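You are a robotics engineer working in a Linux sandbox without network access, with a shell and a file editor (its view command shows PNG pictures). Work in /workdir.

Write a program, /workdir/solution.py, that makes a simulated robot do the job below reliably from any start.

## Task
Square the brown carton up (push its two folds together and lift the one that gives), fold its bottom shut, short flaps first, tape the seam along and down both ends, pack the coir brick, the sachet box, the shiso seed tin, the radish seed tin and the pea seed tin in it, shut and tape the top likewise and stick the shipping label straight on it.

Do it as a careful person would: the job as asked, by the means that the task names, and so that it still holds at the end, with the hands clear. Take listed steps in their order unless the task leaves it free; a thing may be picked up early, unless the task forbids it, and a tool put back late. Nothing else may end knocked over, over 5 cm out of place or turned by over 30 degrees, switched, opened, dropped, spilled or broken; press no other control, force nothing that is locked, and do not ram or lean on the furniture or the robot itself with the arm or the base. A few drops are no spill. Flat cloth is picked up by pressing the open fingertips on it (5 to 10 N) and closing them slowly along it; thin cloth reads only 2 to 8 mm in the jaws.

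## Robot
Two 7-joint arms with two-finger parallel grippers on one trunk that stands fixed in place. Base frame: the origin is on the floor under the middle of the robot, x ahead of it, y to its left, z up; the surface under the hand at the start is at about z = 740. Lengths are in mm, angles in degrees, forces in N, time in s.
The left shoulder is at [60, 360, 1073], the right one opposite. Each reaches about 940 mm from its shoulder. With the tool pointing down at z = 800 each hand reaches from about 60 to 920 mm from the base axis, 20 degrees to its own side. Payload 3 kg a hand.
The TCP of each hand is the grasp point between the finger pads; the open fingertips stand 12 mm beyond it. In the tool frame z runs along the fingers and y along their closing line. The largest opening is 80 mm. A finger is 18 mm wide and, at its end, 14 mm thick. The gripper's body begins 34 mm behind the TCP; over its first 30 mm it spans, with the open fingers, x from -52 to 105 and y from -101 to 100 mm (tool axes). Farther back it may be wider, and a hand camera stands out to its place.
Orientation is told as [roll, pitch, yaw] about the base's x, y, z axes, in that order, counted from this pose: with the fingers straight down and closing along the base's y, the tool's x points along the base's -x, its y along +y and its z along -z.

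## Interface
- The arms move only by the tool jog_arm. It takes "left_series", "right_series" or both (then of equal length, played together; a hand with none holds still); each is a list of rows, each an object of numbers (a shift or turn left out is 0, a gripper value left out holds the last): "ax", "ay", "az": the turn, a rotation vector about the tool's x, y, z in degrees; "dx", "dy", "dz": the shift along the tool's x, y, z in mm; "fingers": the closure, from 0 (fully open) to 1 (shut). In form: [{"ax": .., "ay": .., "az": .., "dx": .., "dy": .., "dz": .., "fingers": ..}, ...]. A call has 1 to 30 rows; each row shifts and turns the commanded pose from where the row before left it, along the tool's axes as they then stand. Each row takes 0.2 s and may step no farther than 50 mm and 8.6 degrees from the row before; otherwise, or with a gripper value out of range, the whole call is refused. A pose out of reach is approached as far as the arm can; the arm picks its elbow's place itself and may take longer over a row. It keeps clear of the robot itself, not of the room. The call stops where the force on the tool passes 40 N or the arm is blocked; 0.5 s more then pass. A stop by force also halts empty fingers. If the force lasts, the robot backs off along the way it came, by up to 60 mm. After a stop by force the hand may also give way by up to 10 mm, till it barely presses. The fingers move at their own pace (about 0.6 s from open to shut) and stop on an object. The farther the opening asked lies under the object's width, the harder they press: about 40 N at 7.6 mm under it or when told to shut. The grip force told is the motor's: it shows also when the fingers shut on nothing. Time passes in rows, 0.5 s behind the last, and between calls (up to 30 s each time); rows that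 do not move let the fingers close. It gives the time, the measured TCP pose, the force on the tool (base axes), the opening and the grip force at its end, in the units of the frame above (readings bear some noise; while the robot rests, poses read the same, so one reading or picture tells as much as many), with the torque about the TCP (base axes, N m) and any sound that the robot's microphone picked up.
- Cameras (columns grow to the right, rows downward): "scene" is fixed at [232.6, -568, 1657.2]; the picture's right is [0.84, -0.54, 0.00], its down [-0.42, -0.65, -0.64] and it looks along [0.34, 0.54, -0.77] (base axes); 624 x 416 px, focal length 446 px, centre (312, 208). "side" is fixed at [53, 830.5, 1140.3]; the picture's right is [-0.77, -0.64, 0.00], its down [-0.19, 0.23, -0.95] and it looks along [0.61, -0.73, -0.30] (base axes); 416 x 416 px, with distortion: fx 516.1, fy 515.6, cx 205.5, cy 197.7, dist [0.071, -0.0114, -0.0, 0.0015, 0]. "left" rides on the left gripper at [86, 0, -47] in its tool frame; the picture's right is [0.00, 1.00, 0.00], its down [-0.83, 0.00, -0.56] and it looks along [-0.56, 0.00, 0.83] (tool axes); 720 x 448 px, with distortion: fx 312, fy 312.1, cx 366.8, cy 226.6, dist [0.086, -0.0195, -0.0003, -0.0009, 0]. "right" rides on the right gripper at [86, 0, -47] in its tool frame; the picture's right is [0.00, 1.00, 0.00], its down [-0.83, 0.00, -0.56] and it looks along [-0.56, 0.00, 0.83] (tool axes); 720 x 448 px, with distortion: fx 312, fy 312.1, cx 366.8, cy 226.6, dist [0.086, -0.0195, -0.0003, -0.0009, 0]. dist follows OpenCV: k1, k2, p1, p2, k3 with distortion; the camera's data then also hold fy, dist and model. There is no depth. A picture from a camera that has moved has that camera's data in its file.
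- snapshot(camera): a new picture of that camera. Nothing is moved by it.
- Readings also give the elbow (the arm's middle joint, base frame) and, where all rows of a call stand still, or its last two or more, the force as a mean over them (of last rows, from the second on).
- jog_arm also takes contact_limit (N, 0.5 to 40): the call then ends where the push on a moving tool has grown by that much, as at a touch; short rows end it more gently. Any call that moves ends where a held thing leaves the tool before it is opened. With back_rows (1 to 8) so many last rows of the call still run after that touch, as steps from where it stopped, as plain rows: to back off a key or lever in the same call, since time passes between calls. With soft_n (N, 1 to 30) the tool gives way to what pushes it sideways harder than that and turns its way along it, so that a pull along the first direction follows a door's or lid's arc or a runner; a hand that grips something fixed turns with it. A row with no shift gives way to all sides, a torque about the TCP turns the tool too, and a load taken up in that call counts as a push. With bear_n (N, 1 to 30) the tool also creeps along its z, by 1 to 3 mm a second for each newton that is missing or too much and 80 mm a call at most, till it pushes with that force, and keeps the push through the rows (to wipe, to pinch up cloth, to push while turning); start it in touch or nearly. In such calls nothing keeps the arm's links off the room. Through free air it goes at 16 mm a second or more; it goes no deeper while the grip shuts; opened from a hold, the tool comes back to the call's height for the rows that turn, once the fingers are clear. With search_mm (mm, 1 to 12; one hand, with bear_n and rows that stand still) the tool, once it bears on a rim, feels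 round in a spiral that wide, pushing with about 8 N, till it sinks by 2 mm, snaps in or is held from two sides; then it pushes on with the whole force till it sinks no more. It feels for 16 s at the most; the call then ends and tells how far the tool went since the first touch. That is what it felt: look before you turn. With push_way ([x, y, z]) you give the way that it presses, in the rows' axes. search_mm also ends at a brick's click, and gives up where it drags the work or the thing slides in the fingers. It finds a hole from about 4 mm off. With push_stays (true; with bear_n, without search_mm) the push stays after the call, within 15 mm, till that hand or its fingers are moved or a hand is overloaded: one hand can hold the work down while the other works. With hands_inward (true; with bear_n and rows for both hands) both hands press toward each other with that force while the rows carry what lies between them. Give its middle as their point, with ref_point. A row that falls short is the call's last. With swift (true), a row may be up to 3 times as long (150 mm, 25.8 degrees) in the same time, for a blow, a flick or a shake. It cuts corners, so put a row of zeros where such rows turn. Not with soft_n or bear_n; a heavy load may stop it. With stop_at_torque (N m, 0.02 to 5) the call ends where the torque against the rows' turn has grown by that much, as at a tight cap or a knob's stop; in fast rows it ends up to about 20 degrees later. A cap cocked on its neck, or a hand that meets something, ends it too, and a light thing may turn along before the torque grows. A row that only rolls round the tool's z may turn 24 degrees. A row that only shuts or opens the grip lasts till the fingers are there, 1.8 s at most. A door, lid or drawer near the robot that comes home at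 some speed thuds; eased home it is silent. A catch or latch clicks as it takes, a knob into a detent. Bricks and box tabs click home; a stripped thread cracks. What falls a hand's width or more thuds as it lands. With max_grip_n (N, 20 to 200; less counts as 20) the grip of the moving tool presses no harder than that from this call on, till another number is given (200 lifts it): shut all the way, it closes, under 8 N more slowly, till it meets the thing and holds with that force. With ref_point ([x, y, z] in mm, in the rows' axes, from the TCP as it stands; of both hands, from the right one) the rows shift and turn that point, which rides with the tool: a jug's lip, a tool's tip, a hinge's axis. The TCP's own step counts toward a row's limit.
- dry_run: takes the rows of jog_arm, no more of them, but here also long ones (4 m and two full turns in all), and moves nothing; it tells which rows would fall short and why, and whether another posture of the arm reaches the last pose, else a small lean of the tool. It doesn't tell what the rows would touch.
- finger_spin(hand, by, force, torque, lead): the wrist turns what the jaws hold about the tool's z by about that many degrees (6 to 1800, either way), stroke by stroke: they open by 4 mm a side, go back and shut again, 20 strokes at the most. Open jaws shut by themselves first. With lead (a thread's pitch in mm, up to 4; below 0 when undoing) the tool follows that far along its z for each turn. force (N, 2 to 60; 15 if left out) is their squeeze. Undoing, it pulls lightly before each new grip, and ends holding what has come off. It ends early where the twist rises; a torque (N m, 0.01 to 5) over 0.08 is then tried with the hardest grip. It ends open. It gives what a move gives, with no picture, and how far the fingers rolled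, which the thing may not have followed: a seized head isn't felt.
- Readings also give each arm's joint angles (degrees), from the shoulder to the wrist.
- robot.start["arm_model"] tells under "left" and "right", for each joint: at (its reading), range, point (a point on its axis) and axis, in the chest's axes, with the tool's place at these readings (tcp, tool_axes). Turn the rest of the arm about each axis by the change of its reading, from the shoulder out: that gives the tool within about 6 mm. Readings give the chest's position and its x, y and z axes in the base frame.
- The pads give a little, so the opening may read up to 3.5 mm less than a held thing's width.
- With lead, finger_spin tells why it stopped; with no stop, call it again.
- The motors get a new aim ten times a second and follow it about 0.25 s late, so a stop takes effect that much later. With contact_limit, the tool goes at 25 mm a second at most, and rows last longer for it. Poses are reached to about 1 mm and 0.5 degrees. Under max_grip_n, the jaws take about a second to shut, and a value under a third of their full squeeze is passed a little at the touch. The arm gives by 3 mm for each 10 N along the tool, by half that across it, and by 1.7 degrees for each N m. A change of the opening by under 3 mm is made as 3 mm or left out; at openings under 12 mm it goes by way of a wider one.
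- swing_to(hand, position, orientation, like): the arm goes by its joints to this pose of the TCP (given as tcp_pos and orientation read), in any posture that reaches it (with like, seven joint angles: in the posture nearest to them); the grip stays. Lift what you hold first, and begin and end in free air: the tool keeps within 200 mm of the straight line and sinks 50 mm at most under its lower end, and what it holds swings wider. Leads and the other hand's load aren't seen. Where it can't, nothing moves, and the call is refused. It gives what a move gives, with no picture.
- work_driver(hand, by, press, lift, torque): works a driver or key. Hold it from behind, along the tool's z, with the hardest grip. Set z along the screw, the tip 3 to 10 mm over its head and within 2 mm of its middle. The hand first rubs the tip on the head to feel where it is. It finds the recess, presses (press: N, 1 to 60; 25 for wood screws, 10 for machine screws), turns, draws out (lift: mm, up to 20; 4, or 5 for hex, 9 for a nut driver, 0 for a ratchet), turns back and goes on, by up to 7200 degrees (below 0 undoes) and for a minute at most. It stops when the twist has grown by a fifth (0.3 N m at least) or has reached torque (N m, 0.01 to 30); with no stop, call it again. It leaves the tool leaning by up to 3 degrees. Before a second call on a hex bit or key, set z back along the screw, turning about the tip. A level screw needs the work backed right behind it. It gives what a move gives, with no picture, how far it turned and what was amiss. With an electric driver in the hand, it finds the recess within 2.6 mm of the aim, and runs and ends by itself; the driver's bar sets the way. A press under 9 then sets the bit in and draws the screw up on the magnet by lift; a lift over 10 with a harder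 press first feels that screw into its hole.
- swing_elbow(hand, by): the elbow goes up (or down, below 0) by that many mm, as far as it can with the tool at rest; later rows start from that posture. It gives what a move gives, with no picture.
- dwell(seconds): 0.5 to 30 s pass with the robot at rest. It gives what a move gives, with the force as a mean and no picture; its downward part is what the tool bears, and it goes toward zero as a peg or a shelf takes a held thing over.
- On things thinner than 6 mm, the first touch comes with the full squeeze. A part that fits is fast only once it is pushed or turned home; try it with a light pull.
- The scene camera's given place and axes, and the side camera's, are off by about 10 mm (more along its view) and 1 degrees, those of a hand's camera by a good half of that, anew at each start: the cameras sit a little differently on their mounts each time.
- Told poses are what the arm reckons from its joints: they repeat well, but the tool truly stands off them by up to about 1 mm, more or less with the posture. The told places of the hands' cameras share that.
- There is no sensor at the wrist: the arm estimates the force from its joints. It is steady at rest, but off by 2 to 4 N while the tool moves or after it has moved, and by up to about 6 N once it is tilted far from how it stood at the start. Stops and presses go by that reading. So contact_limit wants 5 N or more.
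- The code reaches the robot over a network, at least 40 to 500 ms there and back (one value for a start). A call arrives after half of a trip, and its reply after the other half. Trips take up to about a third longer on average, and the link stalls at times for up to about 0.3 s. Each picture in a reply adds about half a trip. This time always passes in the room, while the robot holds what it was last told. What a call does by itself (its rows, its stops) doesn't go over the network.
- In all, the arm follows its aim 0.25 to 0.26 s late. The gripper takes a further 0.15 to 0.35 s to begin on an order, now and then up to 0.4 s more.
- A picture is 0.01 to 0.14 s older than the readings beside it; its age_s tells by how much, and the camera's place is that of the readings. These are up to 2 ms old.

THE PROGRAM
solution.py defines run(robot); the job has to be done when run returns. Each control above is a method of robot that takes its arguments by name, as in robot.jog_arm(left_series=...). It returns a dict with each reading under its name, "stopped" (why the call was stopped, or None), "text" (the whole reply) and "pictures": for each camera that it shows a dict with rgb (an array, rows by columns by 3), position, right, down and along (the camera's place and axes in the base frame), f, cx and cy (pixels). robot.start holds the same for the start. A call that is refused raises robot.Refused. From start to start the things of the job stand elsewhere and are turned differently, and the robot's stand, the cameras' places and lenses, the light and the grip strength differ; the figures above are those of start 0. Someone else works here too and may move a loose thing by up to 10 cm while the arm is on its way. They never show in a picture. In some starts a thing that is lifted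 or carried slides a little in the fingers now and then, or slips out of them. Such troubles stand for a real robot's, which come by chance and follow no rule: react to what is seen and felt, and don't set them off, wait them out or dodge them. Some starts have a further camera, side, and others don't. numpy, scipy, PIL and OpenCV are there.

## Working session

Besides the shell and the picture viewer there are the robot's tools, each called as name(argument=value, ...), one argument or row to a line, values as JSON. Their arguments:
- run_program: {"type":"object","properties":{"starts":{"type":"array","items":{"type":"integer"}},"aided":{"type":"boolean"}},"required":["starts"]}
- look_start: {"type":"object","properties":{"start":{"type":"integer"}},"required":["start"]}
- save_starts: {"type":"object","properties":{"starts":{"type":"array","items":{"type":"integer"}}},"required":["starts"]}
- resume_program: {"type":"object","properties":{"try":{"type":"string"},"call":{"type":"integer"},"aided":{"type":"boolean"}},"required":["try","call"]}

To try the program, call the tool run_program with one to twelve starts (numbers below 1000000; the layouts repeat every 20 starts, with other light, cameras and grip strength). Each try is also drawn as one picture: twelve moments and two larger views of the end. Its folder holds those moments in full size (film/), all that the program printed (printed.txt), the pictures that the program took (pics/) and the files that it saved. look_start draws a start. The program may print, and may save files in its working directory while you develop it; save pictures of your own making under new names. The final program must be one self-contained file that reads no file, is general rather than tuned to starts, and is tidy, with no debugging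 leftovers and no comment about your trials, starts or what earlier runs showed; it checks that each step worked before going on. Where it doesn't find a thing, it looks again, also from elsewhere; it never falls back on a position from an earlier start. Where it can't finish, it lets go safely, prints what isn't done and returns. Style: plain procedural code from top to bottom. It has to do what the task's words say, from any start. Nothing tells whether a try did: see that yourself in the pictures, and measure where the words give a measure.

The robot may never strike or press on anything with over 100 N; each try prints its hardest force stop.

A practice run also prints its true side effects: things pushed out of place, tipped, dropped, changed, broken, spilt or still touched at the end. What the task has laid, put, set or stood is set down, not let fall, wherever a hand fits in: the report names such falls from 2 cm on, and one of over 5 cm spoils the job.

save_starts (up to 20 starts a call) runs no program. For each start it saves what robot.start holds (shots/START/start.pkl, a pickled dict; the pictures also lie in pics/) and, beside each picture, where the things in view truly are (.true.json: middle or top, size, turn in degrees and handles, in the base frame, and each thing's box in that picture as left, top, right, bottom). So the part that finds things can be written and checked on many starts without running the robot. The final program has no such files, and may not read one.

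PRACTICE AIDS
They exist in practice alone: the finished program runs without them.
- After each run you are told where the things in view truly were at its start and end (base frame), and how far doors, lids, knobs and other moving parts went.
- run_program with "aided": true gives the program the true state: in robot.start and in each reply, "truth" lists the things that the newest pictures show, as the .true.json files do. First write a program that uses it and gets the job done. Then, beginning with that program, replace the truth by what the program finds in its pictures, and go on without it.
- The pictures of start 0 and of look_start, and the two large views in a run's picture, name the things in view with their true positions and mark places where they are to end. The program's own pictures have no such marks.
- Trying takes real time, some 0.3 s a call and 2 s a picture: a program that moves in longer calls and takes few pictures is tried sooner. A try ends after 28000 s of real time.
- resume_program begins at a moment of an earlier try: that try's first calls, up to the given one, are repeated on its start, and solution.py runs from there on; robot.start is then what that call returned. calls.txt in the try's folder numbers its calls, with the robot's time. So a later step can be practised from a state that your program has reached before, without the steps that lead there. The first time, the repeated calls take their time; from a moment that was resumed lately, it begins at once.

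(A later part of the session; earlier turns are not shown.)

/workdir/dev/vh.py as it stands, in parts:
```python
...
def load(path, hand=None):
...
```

```bash
cd /workdir/dev/src; cat see.py fit.py shapes.py; cat ../vh.py; cat ../c7.py; cat ../c9.py
```

```text
# ---------------------------------------------------------------- pictures

def develop(hand, picture):
    """A hand camera's picture, freed of distortion, with the camera as told and a mask of what the fingers leave in view."""
    K = np.array([[picture['f'], 0, picture['cx']], [0, picture.get('fy', picture['f']), picture['cy']], [0, 0, 1]], float)
    size = picture['rgb'].shape[1::-1]
    maps = cv2.initUndistortRectifyMap(K, V(*picture.get('dist', [0] * 5)), None, K, size, cv2.CV_32FC1)
    axes = Rot.from_matrix(np.column_stack([picture['right'], picture['down'], picture['along']])).as_matrix()
    view = dict(hand=hand, K=K, camera=(V(*picture['position']), axes), likeness={})
    view['rgb'] = cv2.remap(picture['rgb'].astype(np.float32), *maps, cv2.INTER_CUBIC)
    view['seen'] = cv2.remap(np.ones(size[::-1], np.float32), *maps, cv2.INTER_NEAREST)
    (at, R), half = pose_of(hand), width(hand) / 2
    for side in (1, -1):
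        finger = [at + R @ V(x, side * (half + y), z) for x in (-13, 13) for y, z in ((-4, 16), (22, 16), (-4, -34), (44, -34))]
        cv2.fillConvexPoly(view['seen'], cv2.convexHull(project(view, finger).astype(np.int32)), 0)
    view['seen'] = cv2.erode(view['seen'], np.ones((7, 7)), borderValue=0)
    return view


def snap(hand):
    return corrected(develop(hand, S['robot'].snapshot(camera=hand)['pictures'][hand]), S['camera error'][hand])


def corrected(view, error):
    """The same picture, with its camera shifted and turned by six figures."""
    return dict(view, camera=within(view['camera'], (error[:3], Rot.from_rotvec(np.radians(error[3:])).as_matrix())))


def project(view, points):
    at, axes = view['camera']
    ray = (np.asarray(points) - at) @ axes @ view['K'].T
    return ray[..., :2] / np.maximum(ray[..., 2:], 10)


def sample(image, pixels):
    """The image's values at a two-dimensional array of pixel places, and 0 outside it."""
    return cv2.remap(image, pixels.astype(np.float32), None, cv2.INTER_LINEAR)


def plan_grid(centre, reach, step):
    """A level grid of points round a place, laid out as seen from above."""
    offsets = np.arange(-reach, reach + step / 2, step)
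    x, y = np.meshgrid(offsets, offsets, indexing='ij')
    return centre + np.dstack([x, y, 0 * x])


# ---------------------------------------------------------------- finding shapes in pictures

# Ranges of hue (degrees), saturation and brightness, with the table's grey taken as neutral and 1.
COLOURS = {
    'card': ((17, 46), (0.22, 2), (0.1, 9)),
    'coir': ((12, 28), (0.45, 2), (0.1, 1.25)),
    'tape': ((20, 36), (0.58, 2), (0.1, 9)),
    'yellow': ((40, 64), (0.27, 2), (0.7, 9)),
    'purple': ((-68, -20), (0.13, 2), (0.2, 9)),
    'red': ((-15, 11), (0.18, 2), (0.3, 9)),
    'green': ((78, 140), (0.14, 2), (0.2, 9)),
    'white': ((-999, 999), (-1, 0.22), (1.45, 9)),
    'pale': ((-999, 999), (-1, 0.14), (1.25, 9)),
}


def likeness(view, colour):
    """How well each pixel matches a colour, from 0 to 1."""
    if colour not in view['likeness']:
        balanced = np.maximum(cv2.GaussianBlur(view['rgb'], (0, 0), 0.8), 1) / S['grey'][view['hand']]
        hue, saturation, brightness = cv2.split(cv2.cvtColor(balanced.astype(np.float32), cv2.COLOR_RGB2HSV))
        ranges = zip(((hue + 100) % 360 - 100, saturation, brightness), COLOURS[colour], (6, 0.1, 0.3))
        view['likeness'][colour] = np.prod([np.clip(np.minimum(value - low, high - value) / blur + 0.5, 0, 1) for value, (low, high), blur in ranges], 0)
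    return view['likeness'][colour]


def outline(parts, view):
    """Points along the visible outline of some convex parts, each as a blend of their corners, and the outward direction at each."""
    corners = project(view, np.concatenate(parts)).clip(-2000, 2000)
    solid, unity = np.zeros_like(view['seen']), np.eye(len(corners))
    blends, normals, first = [], [], 0
    for part in parts:
        hull = first + cv2.convexHull(corners[first:first + len(part)].astype(np.float32), returnPoints=False)[:, 0]
        cv2.fillConvexPoly(solid, np.int32(corners[hull] * 16), 1, shift=4)
        first += len(part)
        for a, b in zip(hull, np.roll(hull, -1)):
            (dx, dy), length = corners[b] - corners[a], np.linalg.norm(corners[b] - corners[a])
            count = int(length / 4 + 0.6)
            blends += [unity[a] + (unity[b] - unity[a]) * (k + 0.5) / count for k in range(count)]
            normals += [(dy / length, -dx / length)] * count if count else []
    blends, normals = np.reshape(blends, (-1, len(corners))), np.reshape(normals, (-1, 2))
    pixels = project(view, blends @ np.concatenate(parts))
    outer = sample(solid, (pixels + 3 * normals)[None])[0] < 0.1
    visible = outer & (sample(view['seen'], pixels[None])[0] > 0.9)
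    return blends[visible], normals[visible], pixels[visible], outer.sum()


def edges(parts, view, colour, reach):
    """Where the thing's colour ends near each point of its outline, and how clear an edge that is."""
    blends, normals, pixels, whole = outline(parts, view)
    steps = np.arange(-reach - 3, reach + 3.1, 0.5)
    lines = np.vstack([pixels[:, None] + normals[:, None] * steps[:, None], np.zeros((1, len(steps), 2))])
    alike, rgb = sample(likeness(view, colour), lines)[:-1], sample(view['rgb'], lines)[:-1]
    drop = np.maximum(alike[:, :-12] + alike[:, 1:-11] - alike[:, 11:-1] - alike[:, 12:], 0) / 2
    contrast = np.linalg.norm(rgb[:, 4:-8] - rgb[:, 8:-4], axis=2) * (sample(view['seen'], lines)[:-1, 6:-6] > 0.9)
    strength = contrast * (drop > 0.3)
    best = np.argmax(np.sqrt(strength) * drop / (1 + (steps[6:-6] / reach) ** 2), 1)
    near = (abs(np.arange(strength.shape[1]) - best[:, None]) <= 3) * strength ** 3 + 1e-9
    offset = near @ steps[6:-6] / near.sum(1)
    rows = np.arange(len(best))
    return blends, normals, pixels + normals * offset[:, None], drop[rows, best] * (strength[rows, best] > 4), whole


def fit_all(things, guesses, views, camera_spread=np.zeros(6)):
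    """Fits the outlines of things to the pictures. Gives their figures, the camera's error and the share of outline that lies on edges."""
    guess, spread = np.concatenate([*guesses, np.zeros(6)]), np.concatenate([*(thing['spread'] for thing in things), camera_spread])
    cuts, change = np.cumsum([len(figures) for figures in guesses]), np.zeros(len(guess))

    def scene(change):
        *figures, error = np.split(guess + change * spread, cuts)
        cameras = [corrected(view, error) for view in views]
        return [(parts, view, colour) for parts, colour in [(t['shape'](*f), t['colour']) for t, f in zip(things, figures)] for view in cameras]

    def misses(change):
        return np.concatenate([((project(view, blends @ np.concatenate(parts)) - pixels) * normals).sum(1)
                               for (parts, view, _), (blends, normals, pixels, *_) in zip(scene(change), found)])

    for reach in (16, 12, 8, 5, 3, 2):
        found = [edges(*sight, reach) for sight in scene(change)]
        clear, miss = np.concatenate([edge[3] for edge in found]), misses(change)
        slopes = np.column_stack([misses(change + 0.01 * step) - miss if step @ spread else 0 * miss for step in np.eye(len(guess))]) / 0.01
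        step = np.zeros(len(guess))
        for scale in np.geomspace(reach, 0.2 * reach + 0.3, 6):
            weighted = slopes.T * clear / (1 + ((miss + slopes @ step) / scale) ** 2) ** 2
            step = -np.linalg.solve(weighted @ slopes + 4 * np.eye(len(guess)), weighted @ miss + 4 * change)
        change += step
    on_edges = ((abs(miss + slopes @ step) < 1.3) & (clear > 0)).sum()
    *figures, error = np.split(guess + change * spread, cuts)
    return figures, error, on_edges / max(len(miss), 0.6 * sum(edge[4] for edge in found), 1)


def fit(thing, guess, views):
    figures, _, share = fit_all([thing], [guess], views)
    return share / thing['clear'], figures[0]


def likely_places(thing, guess, views, reach, turn):
    """The few places and headings within reach at which most of a thing falls on its colour."""
    offsets = plan_grid(V(0, 0, 0), reach, max(reach / 22, 4)).reshape(-1, 3)
    rng, best = np.random.default_rng(0), []
    for by in np.linspace(-turn, turn, 2 * int(np.ceil(turn / 12)) + 1):
        parts = thing['shape'](*guess[:2], guess[2] + by, *guess[3:])
        points = np.concatenate([rng.dirichlet(np.full(len(part), 1.5 / len(part)), 120 // len(parts)) @ part for part in parts])
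        pixels = [project(view, points + offsets[:, None]) for view in views]
        seen = sum(sample(view['seen'], px).mean(1) for view, px in zip(views, pixels))
        score = sum(sample(likeness(view, thing['colour']) * view['seen'], px).mean(1) for view, px in zip(views, pixels)) / (seen + 0.3)
        for k in range(2):
            top = np.argmax(score)
            best.append((score[top], guess + np.pad([*offsets[top, :2], by], (0, len(guess) - 3))))
            score[np.linalg.norm(offsets - offsets[top], axis=1) < 40] = 0
    return [place for score, place in sorted(best, key=lambda entry: -entry[0])[:5]]


def locate(thing, guess, views, reach=130, turn=36):
    """Finds a thing near where it is guessed to be. Gives how well it fits, near 1 if well, and its figures: x, y, heading and any more."""
    fits = [fit(thing, V(*guess), views)]
    if fits[0][0] < 0.9:
        fits += [fit(thing, start, views) for start in likely_places(thing, V(*guess), views, reach, turn)]
    return fit(thing, max(fits, key=lambda result: result[0])[1], views)


# ---------------------------------------------------------------- the shapes of things, as lists of convex parts

def block(xs, ys, zs):
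    return np.array([(x, y, z) for x in xs for y in ys for z in zs], float)


def disc(x, y, z, radius):
    return np.array([(x + radius * cosd(a), y + radius * sind(a), z) for a in range(0, 360, 15)])


def laid(parts, x, y, heading):
    turn = Rz(heading).T
    return [part @ turn + V(x, y, 0) for part in parts]


def rigid(colour, clear, *parts):
    """A thing of one colour that lies level; clear is the share of its outline that stands out."""
    return dict(shape=lambda x, y, heading: laid(parts, x, y, heading), colour=colour, clear=clear, spread=V(20, 20, 10))


SHEET = rigid('card', 0.85, block((-50.5, 50.5), (-257, 109), (741, 747)), block((-126.5, 126.5), (-254, -40), (744, 752)),
              block((-123.5, 123.5), (-40, 106), (744, 749)))
BOARD = rigid('pale', 0.75, block((-95, 95), (-140, 140), (744, 746)))
GUN = rigid('red', 0.95, block((-152.5, -22.5), (-28, -7), (754.5, 783)), disc(36.4, 9.6, 794, 38))
LABEL = rigid('white', 0.95, block((-50.3, 50.3), (-38.3, 38.3), (815,)))
LOOKS = {
    'coir brick': rigid('coir', 0.68, block((-25.7, 25.7), (-49.7, 49.7), (746.5, 779))),
    'sachet box': rigid('yellow', 0.95, block((-23.8, 23.8), (-42.3, 42.3), (746, 775.5))),
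    'shiso seed tin': rigid('purple', 0.9, disc(0, 0, 786, 24.2)),
    'radish seed tin': rigid('red', 0.9, disc(0, 0, 786, 24.2)),
    'pea seed tin': rigid('green', 0.9, disc(0, 0, 786, 24.2)),
}


def tube_shape(x, y, heading, lean):
    """The opened carton, lying on an end wall with its long walls leaning. x and y are those of its middle at height 900."""
    parts = [block((-50.5, 50.5), (-78.5, 78.5), (0, 226)), block((-125, 125), (-78.5, 78.5), (4, 222)), block((-123, 123), (-73, 73), (0, 226))]
    slant = np.array([(1, 0, 0), (0, 1, 0), (0, sind(lean), cosd(lean))])
    return laid([part @ slant + V(0, (TABLE - 900) * slant[2, 1] / slant[2, 2], TABLE) for part in parts], x, y, heading)


def carton_shape(x, y, heading, shear, *flaps):
    """The standing carton, its end walls skewed by shear, with the angles of the two long flaps and the two short ones on top."""
    parts = [block((-112, 112), (-78, 78), (TABLE - 0.5, S['top']))]
    for angle, turn, (hinge, drop, half) in zip(flaps, (90, -90, 180, 0), [(77, 1.75, 107.5)] * 2 + [(112, 5.75, 72)] * 2):
        parts.append((block((-1.75, 1.75), (-half, half), (0, 75)) @ Ry(-angle).T + V(hinge, 0, S['top'] - drop)) @ Rz(turn).T)
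    return laid([part + np.outer(part[:, 1], V(sind(shear), 0, 0)) for part in parts], x, y, heading)


TUBE = dict(shape=tube_shape, colour='card', clear=0.9, spread=V(20, 20, 10, 10))
CARTON = dict(shape=carton_shape, colour='card', clear=0.9, spread=V(20, 20, 10, 3, 15, 15, 15, 15))
ON_END = rigid('card', 0.9, block((-52.75, 125), (-78, 78), (TABLE, 966)))


def coverage(parts, views, colour):
    """The pixels of this colour that the parts cover, less those of other colours."""
    total = 0
    for view in views:
        solid = np.zeros_like(view['seen'])
        for part in parts:
            cv2.fillConvexPoly(solid, cv2.convexHull(np.int32(project(view, part).clip(-2000, 2000) * 16)), 1, shift=4)
        total += np.vdot(solid * view['seen'], likeness(view, colour) - 0.5)
    return total


def locate_carton(guess, views):
    """Finds the standing carton, then tries every angle for each of its flaps."""
    quality, figures = locate(CARTON, guess, views)
    for k in range(4, 8):
        trials = [np.where(np.arange(8) == k, angle, figures) for angle in [figures[k], *range(-90, 91, 6)]]
        scores = [coverage(carton_shape(*trial), views, 'card') for trial in trials]
        if max(scores) > scores[0] + 150:
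            figures = trials[np.argmax(scores)]
    return fit(CARTON, figures, views)
import warnings; warnings.filterwarnings('ignore')
# offline vision harness
import os; os.environ['OMP_NUM_THREADS']='1'; os.environ['OPENBLAS_NUM_THREADS']='1'
import pickle, glob, sys, time
for _f in ('core', 'see', 'fit', 'shapes'):
    if os.path.exists('/workdir/dev/src/%s.py' % _f): exec(compile(open('/workdir/dev/src/%s.py' % _f).read(), _f, 'exec'))
cv2.setNumThreads(1)
np.set_printoptions(precision=1, suppress=True, linewidth=200)
def trace(*a): pass
S['camera error'] = {h: np.zeros(6) for h in HANDS}; S['grey'] = {h: np.ones(3) for h in HANDS}
def load(path, hand=None):
    p = pickle.load(open(path, 'rb'))
    st = p['state']
    hand = min(HANDS, key=lambda h: np.linalg.norm(st[h][0] + st[h][1] @ V(86, 0, -47) - p['position']))
    name = os.path.basename(path)
    w = p.get('opening')
    if w is None:
        w = 80 if name.startswith(('sv', 'label')) else 44 if name.startswith('gunnear') else 22 if name.startswith(('grip', 'near', 'back')) else 52 if name.startswith(('held', 'in')) else 70
        if name.startswith(('box', 'done')) and p['rgb'][370:400, 350:385].mean() < 0.45 * np.median(p['rgb'][:100, 300:420]): w = 0
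    S['reply'] = {hand + '_tcp_pos': st[hand][0], hand + '_orientation': Rot.from_matrix(st[hand][1] @ DOWN).as_euler('xyz', degrees=True), hand + '_gripper_width': w}
    v = corrected(develop(hand, p), S['camera error'][hand]); v['truth'] = {t['name']: t for t in p['truth'] or []}; v['all'] = p['all']; v['state'] = st; v['path'] = path
    return v
def use(run):
    c = pickle.load(open(run + '/cal2.pkl', 'rb')); S['camera error'] = c['camera error']; S['grey'] = c['grey']
SURVEYS = sorted(glob.glob('/workdir/runs/09[67]_start1??'))
FULL = sorted(glob.glob('/workdir/runs/09[45]_start*'))
def draw(v, parts, colour=None, z=2, crop=True):
    im = np.clip(v['rgb'] / S['grey'][v['hand']] * 110, 0, 255).astype(np.uint8)[:, :, ::-1]
    im = cv2.resize(im, None, fx=z, fy=z, interpolation=cv2.INTER_CUBIC)
    b, n, px, ok, _ = edges(parts, v, colour, 3)
    P = project(v, b @ np.concatenate(parts))
    for p, q, o in zip(P, px, ok):
        good = o > 0 and np.linalg.norm(p - q) < 1.3
        cv2.circle(im, tuple(np.int32((p + .5) * z - .5 + .5)), 1, (0, 255, 0) if good else (255, 0, 255), -1)
    if crop and len(P):
        lo = np.maximum(P.min(0) - 25, 0).astype(int) * z; hi = (P.max(0) + 25).astype(int) * z
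        im = im[lo[1]:hi[1], lo[0]:hi[0]]
    return im
def show(ims, cols=4, w=480):
    ims = [cv2.resize(i, None, fx=min(w / i.shape[1], w * .8 / i.shape[0]), fy=min(w / i.shape[1], w * .8 / i.shape[0]), interpolation=cv2.INTER_AREA) for i in ims]
    h = max(i.shape[0] for i in ims)
    out = np.zeros((h * -(-len(ims) // cols), w * cols, 3), np.uint8)
    for k, im in enumerate(ims): out[k // cols * h:k // cols * h + im.shape[0], k % cols * w:k % cols * w + im.shape[1]] = im
    cv2.imwrite('/tmp/m.png', out)
def tp(t, off=0): return V(*t['centre'][:2], t['yaw'] + off)
HALF_LENGTH, HALF_WIDTH, BOTTOM_UP, UPRIGHT = 113.75, 78.5, 918.75, 845.5
def carton_truth(v):
    A, st = v['all'], v['state']; c = A['brown carton']; h = nearest(c['yaw'], st['heading'], 180)
    p = V(*c['centre'][:2], 0); side = np.sign((Rz(h).T @ (p - st['centre']))[1]); ctr = p - Rz(h) @ V(0, side * 77, 0); shear = 0
    for wn in ('right', 'left'):
        o = Rz(h).T @ (V(*A['brown carton %s wall' % wn]['centre'][:2], 0) - ctr)
        if abs(abs(o[0]) - 112) < 8 and abs(o[1]) < 3 and 'brown carton %s wall' % wn in v['truth2']:
            d = o[0] - np.sign(o[0]) * 112; ctr = ctr + Rz(h) @ V(d, 0, 0); shear = -np.degrees(d / 77 * side); break
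    which = 'bottom' if st['top'] > 900 else 'top'; fl = [np.nan] * 4
    for wn in ('front', 'back', 'left', 'right'):
        n = 'brown carton %s %s flap' % (wn, which); t = A.get(n)
        if t and n in v['truth2']:
            o = Rz(h).T @ (V(*t['centre'][:2], 0) - ctr)
            fl[(0 if o[1] > 0 else 1) if wn in ('front', 'back') else (2 if o[0] < 0 else 3)] = t['now']
    return np.r_[ctr[:2], h, shear, fl]
def pair(f):
    vs = [load(f), load(f[:-5] + 'r.pkl')]; vs[1]['truth2'] = {**vs[0]['truth'], **vs[1]['truth']}; S['top'] = vs[1]['state']['top']
    return vs
exec(open('/workdir/dev/vh.py').read())
from multiprocessing import Pool
def job(run):
    use(run); old = dict(S['camera error']); out = []
    for h in HANDS:
        S['camera error'][h] = np.zeros(6)
        vs = [load('%s/sv%d%s.pkl' % (run, k, h[0])) for k in range(6)]
        A = vs[-1]['all']; t = time.time()
        things = [(LOOKS[n], tp(A[n])) for n in LOOKS] if h == 'left' else [(GUN, tp(A['red tape gun'])), (LABEL, tp(A['shipping label'], 90))]
        things.append((SHEET, tp(A['brown carton'], 90)))
        g = [locate(th, p, vs[1:2])[1] if th is not SHEET else p for th, p in things]
        figs, e, q = fit_all([th for th, p in things], g, vs, V(5, 5, 7, .6, .6, .6))
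        figs2, e2, q2 = fit_all([th for th, p in things], figs, [corrected(v, e) for v in vs], V(5, 5, 7, .6, .6, .6))
        S['camera error'][h] = e + e2
        err = np.array([f - p for f, (th, p) in zip(figs2, things)])[:, :2]
        out.append('%s q %.2f %.2f step2 %.1f d %s err %s %.1fs' % (h[0], q, q2, abs(e2[:3]).max(), (e + e2 - old[h]), err[:-1].mean(0), time.time() - t))
    pickle.dump({k: S[k] for k in ('camera error', 'grey')}, open(run + '/cal2.pkl', 'wb'))
    return run[-3:] + ' ' + ' | '.join(out)
with Pool(2) as p:
    R = p.map(job, SURVEYS + FULL)
    for l in R[:20]: print(l)
exec(open('/workdir/dev/vh.py').read())
from multiprocessing import Pool
def job(run):
    use(run); out = []; rng = np.random.default_rng(0)
    for f in sorted(glob.glob(run + '/box*l.pkl')):
        vs = pair(f); g = carton_truth(vs[1]); t = time.time()
        g0 = np.nan_to_num(g, nan=88) + np.r_[rng.uniform(-1, 1, 3) * (90, 90, 25) * rng.choice([.1, 1]), 0, rng.uniform(-15, 15, 4)]; g0[3] = 0; g0[4:] = np.minimum(g0[4:], 90)
        if rng.random() < .3: g0[4 + rng.integers(4)] = rng.uniform(-70, 90)
        q, p = locate_carton(g0, vs)
        out.append((f[14:], q, p - g, g, time.time() - t))
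    for f in sorted(glob.glob(run + '/tube*l.pkl')):
        vs = pair(f); c = vs[1]['all']['brown carton']; h = nearest(c['yaw'] + 90, 0, 180)
        if c['tilt'] < 30: print(f[14:], 'flat', locate(TUBE, V(*c['centre'][:2], 0, 17), vs)); continue
        g = np.r_[(V(*c['centre'][:2], 0) - Rz(h) @ V(0, 77 / sind(c['tilt']) - (900 - c['centre'][2]) / np.tan(np.radians(c['tilt'])), 0))[:2], h, 90 - c['tilt']]
        q, p = locate(TUBE, g + V(30, -40, 10, -10), vs); q < .75 and print(f[14:], round(q, 2), p - g, g)
    return out
with Pool(2) as p: R = sum(p.map(job, FULL), [])
E = np.array([r[2] for r in R]); print(len(R), 'median abs', np.nanmedian(abs(E), 0), '95%', np.nanpercentile(abs(E), 95, 0), 'q', np.percentile([r[1] for r in R], [0, 5, 50]).round(2) * 100, 't', np.mean([r[4] for r in R]))
for f, q, e, g, t in R:
    if q < .85 or (abs(e) > V(2.6, 2.6, 1.2, 2, 12, 12, 12, 12)).any(): print(f, round(q, 2), e, g[2:])
```

View /workdir/start0/pics/000_scene.png

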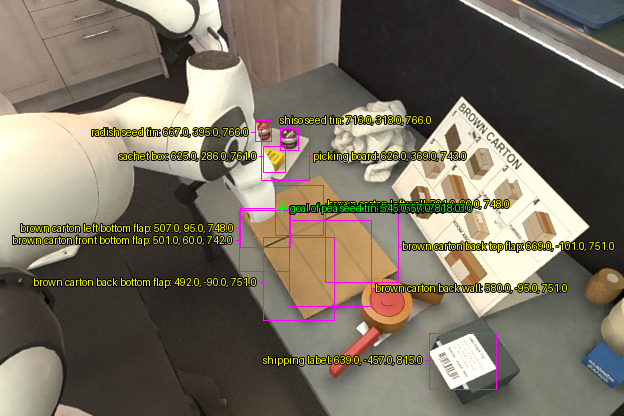

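```bash
cd /workdir; ls runs | tail -45; ls runs/095_start27 | head -150 | tr '\n' ' '; cat dev/lg.sh; cat dev/mont.py; cat dev/layouts.py; cat dev/kin.py
```

```text
087_start16
088_start16
089_start10
089_start2
089_start5
090_start10
090_start2
090_start5
091_start5
092_start5
093_start5
094_start22
094_start27
094_start30
094_start33
094_start34
094_start39
095_start22
095_start27
095_start30
095_start33
095_start34
096_start100
096_start101
096_start102
096_start103
096_start104
096_start105
096_start106
096_start107
096_start108
096_start109
097_start110
097_start111
097_start112
097_start113
097_start114
097_start115
097_start116
097_start117
097_start118
097_start119
098_start30
099_start30
100_start30
back255.pkl back368.pkl back718.pkl back850.pkl box100l.pkl box100r.pkl box119l.pkl box119r.pkl box124l.pkl box124r.pkl box141l.pkl box141r.pkl box157l.pkl box157r.pkl box177l.pkl box177r.pkl box272l.pkl box272r.pkl box289l.pkl box289r.pkl box312l.pkl box312r.pkl box382l.pkl box382r.pkl box398l.pkl box398r.pkl box442l.pkl box442r.pkl box462l.pkl box462r.pkl box467l.pkl box467r.pkl box484l.pkl box484r.pkl box503l.pkl box503r.pkl box606l.pkl box606r.pkl box623l.pkl box623r.pkl box639l.pkl box639r.pkl box659l.pkl box659r.pkl box732l.pkl box732r.pkl box753l.pkl box753r.pkl box771l.pkl box771r.pkl box793l.pkl box793r.pkl box864l.pkl box864r.pkl box883l.pkl box883r.pkl cal.pkl cal2.pkl calls.txt done963l.pkl done963r.pkl end417l.pkl end417r.pkl film film.png good508.pkl good527.pkl good546.pkl good568.pkl good587.pkl grip220.pkl grip336.pkl grip684.pkl grip818.pkl gun184.pkl gun204.pkl gun320.pkl gun666.pkl gun800.pkl gunnear215.pkl gunnear331.pkl gunnear679.pkl gunnear813.pkl held514.pkl held533.pkl held552.pkl held574.pkl held593.pkl hold207.pkl hold323.pkl hold669.pkl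 hold803.pkl in522.pkl in541.pkl in560.pkl in582.pkl in601.pkl lab_above894.pkl lab_look912.pkl lab_over907.pkl lab_pressed958.pkl lab_up902.pkl label887.pkl log.txt near224.pkl near340.pkl near688.pkl near822.pkl peek_carry080l.pkl peek_carry080r.pkl peek_carry403l.pkl peek_carry403r.pkl peek_carry422l.pkl peek_carry422r.pkl peek_drag041l.pkl peek_drag041r.pkl peek_flaps129l.pkl peek_flaps129r.pkl peek_flaps146l.pkl peek_flaps146r.pkl peek_flaps164l.pkl peek_flaps164r.pkl peek_flaps472l.pkl peek_flaps472r.pkl peek_flaps491l.pkl peek_flaps491r.pkl peek_flaps613l.pkl peek_flaps613r.pkl peek_flaps628l.pkl peek_flaps628r.pkl peek_flaps648l.pkl peek_flaps648r.pkl peek_sheet056l.pkl peek_sheet056r.pkl peek_swivel106l.pkl peek_swivel106r.pkl peek_swivel277l.pkl peek_swivel277r.pkl peek_swivel301l.pkl peek_swivel301r.pkl peek_swivel387l.pkl peek_swivel387r.pkl peek_swivel449l.pkl peek_swivel449r.pkl peek_swivel739l.pkl peek_swivel739r.pkl peek_swivel760l.pkl peek_swivel760r.pkl peek_swivel782l.pkl peek_swivel782r.pkl #!/bin/bash
# lg.sh run_dir [lines]
grep -v "swung\|^ready\|  best\|  plan\|^    [~^ ]" /workdir/runs/$1/log.txt | cut -c1-${3:-190} | tail -${2:-20}
import sys, cv2, numpy as np, pickle, os
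cols, scale = int(sys.argv[1]), float(sys.argv[2])
ims = []
for f in sys.argv[3:]:
    im = pickle.load(open(f, 'rb'))['rgb'][:, :, ::-1].copy() if f.endswith('.pkl') else cv2.imread(f)
    im = cv2.resize(im, None, fx=scale, fy=scale, interpolation=cv2.INTER_AREA if scale < 1 else cv2.INTER_CUBIC)
    cv2.putText(im, os.path.basename(os.path.dirname(os.path.abspath(f)))[-7:] + ' ' + os.path.basename(f)[:-4], (3, 14), 0, 0.45, (0, 255, 255), 1)
    ims.append(im)
h, w = max(i.shape[0] for i in ims), max(i.shape[1] for i in ims)
out = np.zeros((h * -(-len(ims) // cols), w * cols, 3), np.uint8)
for k, im in enumerate(ims): out[k // cols * h:k // cols * h + im.shape[0], k % cols * w:k % cols * w + im.shape[1]] = im
cv2.imwrite('/tmp/m.png', out)
import pickle, glob, re
L = {}
for f in sorted(glob.glob('/workdir/runs/*/sv5r.pkl')):
    s = int(re.search(r'start(\d+)', f).group(1)) % 20
    a = pickle.load(open(f, 'rb')).get('all')
    if a: L[s] = a
pickle.dump(L, open('layouts.pkl', 'wb'))
for s, t in sorted(L.items()):
    g, l, b, c = t['red tape gun'], t['shipping label'], t['picking board'], t['brown carton']
    print(s, 'label', l['centre'][:2], l['yaw'], 'gun', g['centre'][0] - l['centre'][0], g['centre'][1] - l['centre'][1], g['yaw'], 'board', b['centre'][:2], b['yaw'], 'carton', c['centre'][:2], c['yaw'])
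# whole job on a kinematic stand-in: python3 kin.py layouts [NAME=value ...]
import sys, pickle, inspect, os, warnings, collections
os.environ['OMP_NUM_THREADS'] = '1'; warnings.simplefilter('ignore')
from multiprocessing import Pool
def one(arg):
    s, sets = arg
    G = {}
    for f in 'core arm square carry flaps tape pack label job'.split(): exec(compile(open('/workdir/dev/src/%s.py' % f).read(), f, 'exec'), G)
    exec(compile(open('/workdir/dev/kin_stub.py').read(), 'stub', 'exec'), G)
    for a in sets: exec(a, G)
    return G['simulate'](s)
if __name__ == '__main__':
    L = pickle.load(open('/workdir/dev/layouts.pkl', 'rb'))
    ss = sorted(L) if sys.argv[1] == 'all' else eval('[%s]' % sys.argv[1])
    with Pool(2) as p:
        for out in p.imap(one, [(s, sys.argv[2:]) for s in ss]): print(out, flush=True)
```

```bash
cd /workdir; for r in runs/09[45]_start*; do echo $r; grep -h "^gripped\|^near\|^back" $r/log.txt | sed 's/roller.*gun \[/[/; s/FL.*//' | tr '\n' ' ' | cut -c1-600; echo; done; python3 dev/mont.py 2 1 runs/095_start27/box272{l,r}.pkl runs/095_start27/box864{l,r}.pkl
```

```text
runs/094_start22

runs/094_start27

runs/094_start30

runs/094_start33

runs/094_start34

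runs/094_start39

runs/095_start22

runs/095_start27
gripped #221 [-0.4 -0.1  0.6]  near #225 [-1.8 -1.7 -0.9]  back #256 [-0.9 -0.9  0.2]  gripped #337 [ 0.2 -1.  -0.4]  near #341 [ 1.6 -1.  -0.5]  back #369 [ 0.3 -0.7 -0.6]  gripped #685 [-0.3 -0.8 -0.6]  near #689 [0.1 0.6 0.1]  back #719 [ 0.  -0.7 -1. ]  gripped #819 [-0.1 -1.  -0.5]  near #823 [-0.5 -0.7 -0.7]  back #851 [-0.  -0.2 -0.3]  

runs/095_start30
gripped #194 [ 0.4 -0.7 -0.2]  near #198 [ 0.6 -0.8 -0. ]  back #228 [ 0.7 -0.3  0.2]  gripped #310 [ 0.  -0.8 -0.1]  near #314 [-0.4 -0.1 -0.2]  back #342 [ 0.  -0.8 -0.5]  

runs/095_start33

runs/095_start34
gripped #178 [ 2.   0.1 -0.6]  near #182 [ 3.5 -1.4 -0.5]  back #207 [ 1.9 -0.2 -1.1]  gripped #294 [ 0.9 -0.7 -0.2]  near #298 [ 2.4 -1.8 -0.4]  back #324 [ 1.  -0.2 -0.1]  gripped #649 [-0.6  0.1 -1.1]  near #653 [ 0.9 -1.1 -1.3]  back #682 [-1.2 -0.2 -1.6]  gripped #772 [ 1.4 -0.4  0.4]  near #776 [ 3.5 -0.8  0.1]  back #802 [ 1.6 -0.5  0.2]  
```

View /tmp/m.png

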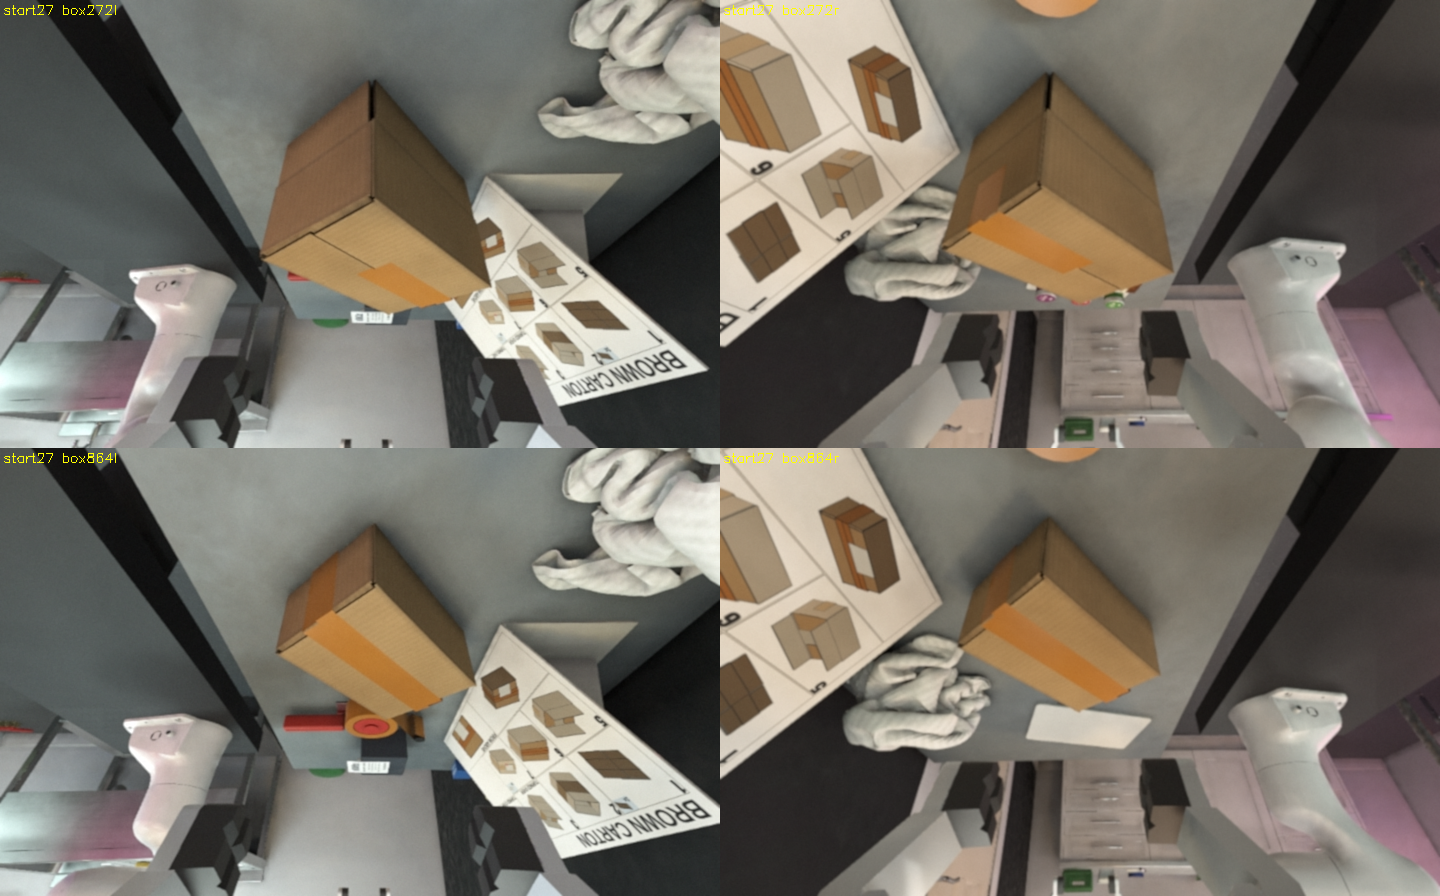

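```bash
cd /workdir; grep -n "^wall\|^pressed\|^low\|^high\|^top\|^end\|^off\|^near\|^back\|snap" runs/095_start27/log.txt | cut -c1-220 | head -30; cat runs/095_start27/printed.txt | tail -20; ls runs/095_start27 | grep -v pkl; ls; ls dev
```

```text
146:near #225 roller [171.6   0.1 927.7] F [-0.9  1.4 -5.4] Ty -0.37 w 21.9 gun [-1.8 -1.7 -0.9] FL [-1.1 -0.5 18.1] [542, 86] 131 
147:wall -1.5 #234 roller [125.7   0.5 888.2] F [ 1.6  2.1 -3.9] Ty -0.48 w 21.9 gun [-2.5 -1.6 -0.6] FL [-1.2  0.1 18.2] [542, 86] 131 
148:pressed #236 roller [125.3   0.3 886.9] F [ 3.8  1.9 -4. ] Ty -0.80 w 21.9 gun [-2.7 -1.4 -0.4] FL [-1.5 -0.  18.3] [542, 86] 131 ['rip']
149:low #237 roller [125.4  -0.  860.6] F [ 2.7  2.2 -2.9] Ty -0.97 w 21.9 gun [-2.8 -1.3 -0.9] FL [-1.6 -0.1 18.3] [542, 86] 131 ['rip']
150:high #238 roller [124.7   0.6 914.3] F [ 3.7  1.3 -2.7] Ty -0.76 w 21.9 gun [-2.4 -1.3 -0.7] FL [-1.6 -0.1 18.2] [542, 86] 131 ['rip']
151:top -4.5 #249 roller [103.9   0.5 928.2] F [-2.2  2.3 -0.2] Ty -0.15 w 21.9 gun [-2.  -1.  -0.9] FL [-0.8  0.3 18.1] [542, 86] 131 
152:pressed #251 roller [100.9   0.8 927.7] F [-1.5  2.   4.6] Ty 0.39 w 21.9 gun [-1.9 -1.2 -0.6] FL [-0.6  0.4 18.2] [542, 86] 131 ['rip']
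153:end #252 roller [-13.4   0.9 927.8] F [-0.7  3.4  2.7] Ty 0.27 w 21.9 gun [-1.8 -0.7 -0.7] FL [-0.5  0.5 17.7] [542, 86] 131 ['rip, rip, rip']
154:   #253 t=420 ['heard: snap']
155:off #253 roller [ 99.2   1.5 978.1] F [-3.1  2.2 -3.4] Ty -0.31 w 21.9 gun [-2.2 -1.6 -0.1] FL [-1.8  0.2 18.5] [542, 86] 131 ['snap']
156:back #256 roller [ 304.6 -128.2  782.8] F [-2.   1.6 -3.2] Ty -0.20 w 21.9 gun [-0.9 -0.9  0.2] FL [-0.4 -0.  18. ] [542, 86] 131 
211:near #341 roller [171.3  -0.8 926.8] F [-2.   1.7 -4.4] Ty -0.34 w 21.9 gun [ 1.6 -1.  -0.5] FL [-1.5 -0.  19.5] [426, -13] -48 
212:wall 0.0 #349 roller [127.5  -0.7 886.9] F [ 0.6  1.9 -4.4] Ty -0.84 w 21.9 gun [ 0.5 -0.4 -0.1] FL [-1.3  0.  19. ] [426, -13] -48 
213:pressed #351 roller [127.2  -0.9 886.6] F [ 3.9  2.  -4. ] Ty -0.86 w 21.9 gun [ 0.4 -0.5  0. ] FL [-1.8 -0.1 19.1] [426, -13] -48 ['rip']
214:low #352 roller [127.2  -0.2 860.5] F [ 3.7  1.  -3.6] Ty -1.06 w 21.9 gun [ 0.3 -0.3  0.5] FL [-2.4 -0.3 19. ] [426, -13] -48 ['rip']
215:high #353 roller [127.1  -0.7 911.9] F [ 3.   1.1 -6. ] Ty -1.09 w 21.9 gun [ 0.  -0.1  0.4] FL [-1.9  0.1 19.1] [426, -13] -48 ['rip']
216:top -1.5 #362 roller [101.3   0.9 930.9] F [0.2 1.4 1.3] Ty 0.22 w 21.9 gun [ 0.6 -0.4  0.4] FL [-1.1  0.3 18.6] [426, -13] -48 ['rip']
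217:pressed #364 roller [ 99.6   0.1 930.6] F [0.4 2.3 5.2] Ty 0.47 w 21.9 gun [ 0.7 -1.2 -0.2] FL [-1.1  0.4 18.6] [426, -13] -48 
218:end #365 roller [-15.4  -0.7 930. ] F [-0.4  1.2  7.8] Ty 0.55 w 21.9 gun [ 0.5 -0.5  0. ] FL [-0.9  0.2 18.4] [426, -13] -48 ['rip, rip, rip']
219:   #366 t=622 ['heard: snap']
220:off #366 roller [ 99.4  -0.6 977.2] F [-2.3  2.2 -2.7] Ty -0.37 w 21.9 gun [ 0.5 -0.4 -0.3] FL [-2.1 -0.1 19.2] [426, -13] -48 ['snap']
221:back #369 roller [ 300.4 -134.1  782.5] F [-0.4  1.8 -4.9] Ty -0.01 w 21.9 gun [ 0.3 -0.7 -0.6] FL [-1.1  0.9 18.3] [426, -13] -48 
247:end #419 t=709 c=[476.0, -19.0, 853.0] yaw 91.0 tilt 88 [88.5] baB=90 leB=90 | FL[-0.7  1.1 -0.6] FR[0.4 1.5 1.3]
430:near #689 roller [172.1  -0.1 855.1] F [-1.7  3.4 -3.1] Ty -0.44 w 21.9 gun [0.1 0.6 0.1] FL [-5.7 -1.8 25.1] [427, -9] 131 
431:wall -1.5 #698 roller [126.6   0.3 814.5] F [ 2.2  2.5 -2.2] Ty -0.63 w 21.9 gun [-0.5 -0.4 -0.5] FL [-4.7 -1.3 24.5] [427, -9] 131 
432:pressed #700 roller [126.2   0.  813.4] F [ 5.9  1.6 -2.1] Ty -0.80 w 21.9 gun [-0.6  0.1 -0.1] FL [-4.9 -1.3 24.5] [427, -9] 131 ['rip']
433:low #701 roller [126.4  -0.3 788.9] F [ 3.1  2.9 -0.2] Ty -0.99 w 21.9 gun [-0.2  0.  -0.8] FL [-5.1 -1.  24.6] [427, -9] 131 ['rip, snap, rip']
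434:   #702 t=1193 ['heard: snap, rip, rip']
435:high #702 roller [126.3   0.  839.9] F [ 3.9  2.3 -4.1] Ty -0.82 w 21.9 gun [-0.8 -0.2 -0.2] FL [-5.1 -1.3 24.6] [427, -9] 131 ['snap, rip, rip']
436:top -3.0 #712 roller [104.   -0.2 856.5] F [-0.3  1.6  0.3] Ty 0.09 w 21.9 gun [-0.6 -0.3 -0.3] FL [-3.8 -0.8 24.1] [427, -9] 131 
calls.txt
film
film.png
log.txt
pics
printed.txt
solution.py
__pycache__
dev
pics
runs
shots
solution.py
start0
arm.py
c1.py
c10.py
c2.py
c3.py
c4.py
c5.py
c6.py
c7.py
c8.py
c9.py
cl0.py
e1.py
e10.py
e11.py
e12.py
e13.py
e14.py
e15.py
e16.py
e17.py
e18.py
e19.py
e2.py
e20.py
e21.py
e22.py
e23.py
e24.py
e25.py
e26.py
e27.py
e28.py
e29.py
e3.py
e30.py
e31.py
e4.py
e5.py
e6.py
e7.py
e8.py
e9.py
end0.py
fl0.py
gun0.py
k1.py
k10.py
k11.py
k12.py
k13.py
k14.py
k15.py
k16.py
k17.py
k18.py
k19.py
k2.py
k20.py
k21.py
k3.py
k4.py
k5.py
k6.py
k7.py
k8.py
k9.py
kin.py
kin2.py
kin_stub.py
last.sh
lay.py
lay2.py
layouts.pkl
layouts.py
lg.sh
lib0.py
mk.sh
mk2.sh
mont.py
off.py
off2.py
pack_snug.py
see_sift.py
sq0.py
src
top.py
top2.py
tp.py
truth_all.pkl
v1.py
v2.py
v3.py
vh.py
vis.py
```

```bash
cd /workdir; ls runs/095_start27 | grep "wall\|tape\|done"; python3 - <<'E'
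import pickle,cv2,numpy as np
ims=[]
for f in ['095_start27/box382l','095_start27/box382r','095_start27/box732r','095_start27/done963l','095_start27/done963r','095_start34/box272r']:
    import glob,os
    p='runs/'+f+'.pkl'
    if not os.path.exists(p): p=sorted(glob.glob('runs/095_start34/done*r.pkl'))[0]
    im=pickle.load(open(p,'rb'))['rgb'][50:330,210:510,::-1]
    ims.append(cv2.resize(im,None,fx=1.7,fy=1.7,interpolation=cv2.INTER_CUBIC))
cv2.imwrite('/tmp/m.png',np.vstack([np.hstack(ims[:3]),np.hstack(ims[3:])]))
E
```

```text
done963l.pkl
done963r.pkl
tape261.pkl
tape374.pkl
tape724.pkl
tape856.pkl
wall262.pkl
wall375.pkl
wall725.pkl
wall857.pkl
```

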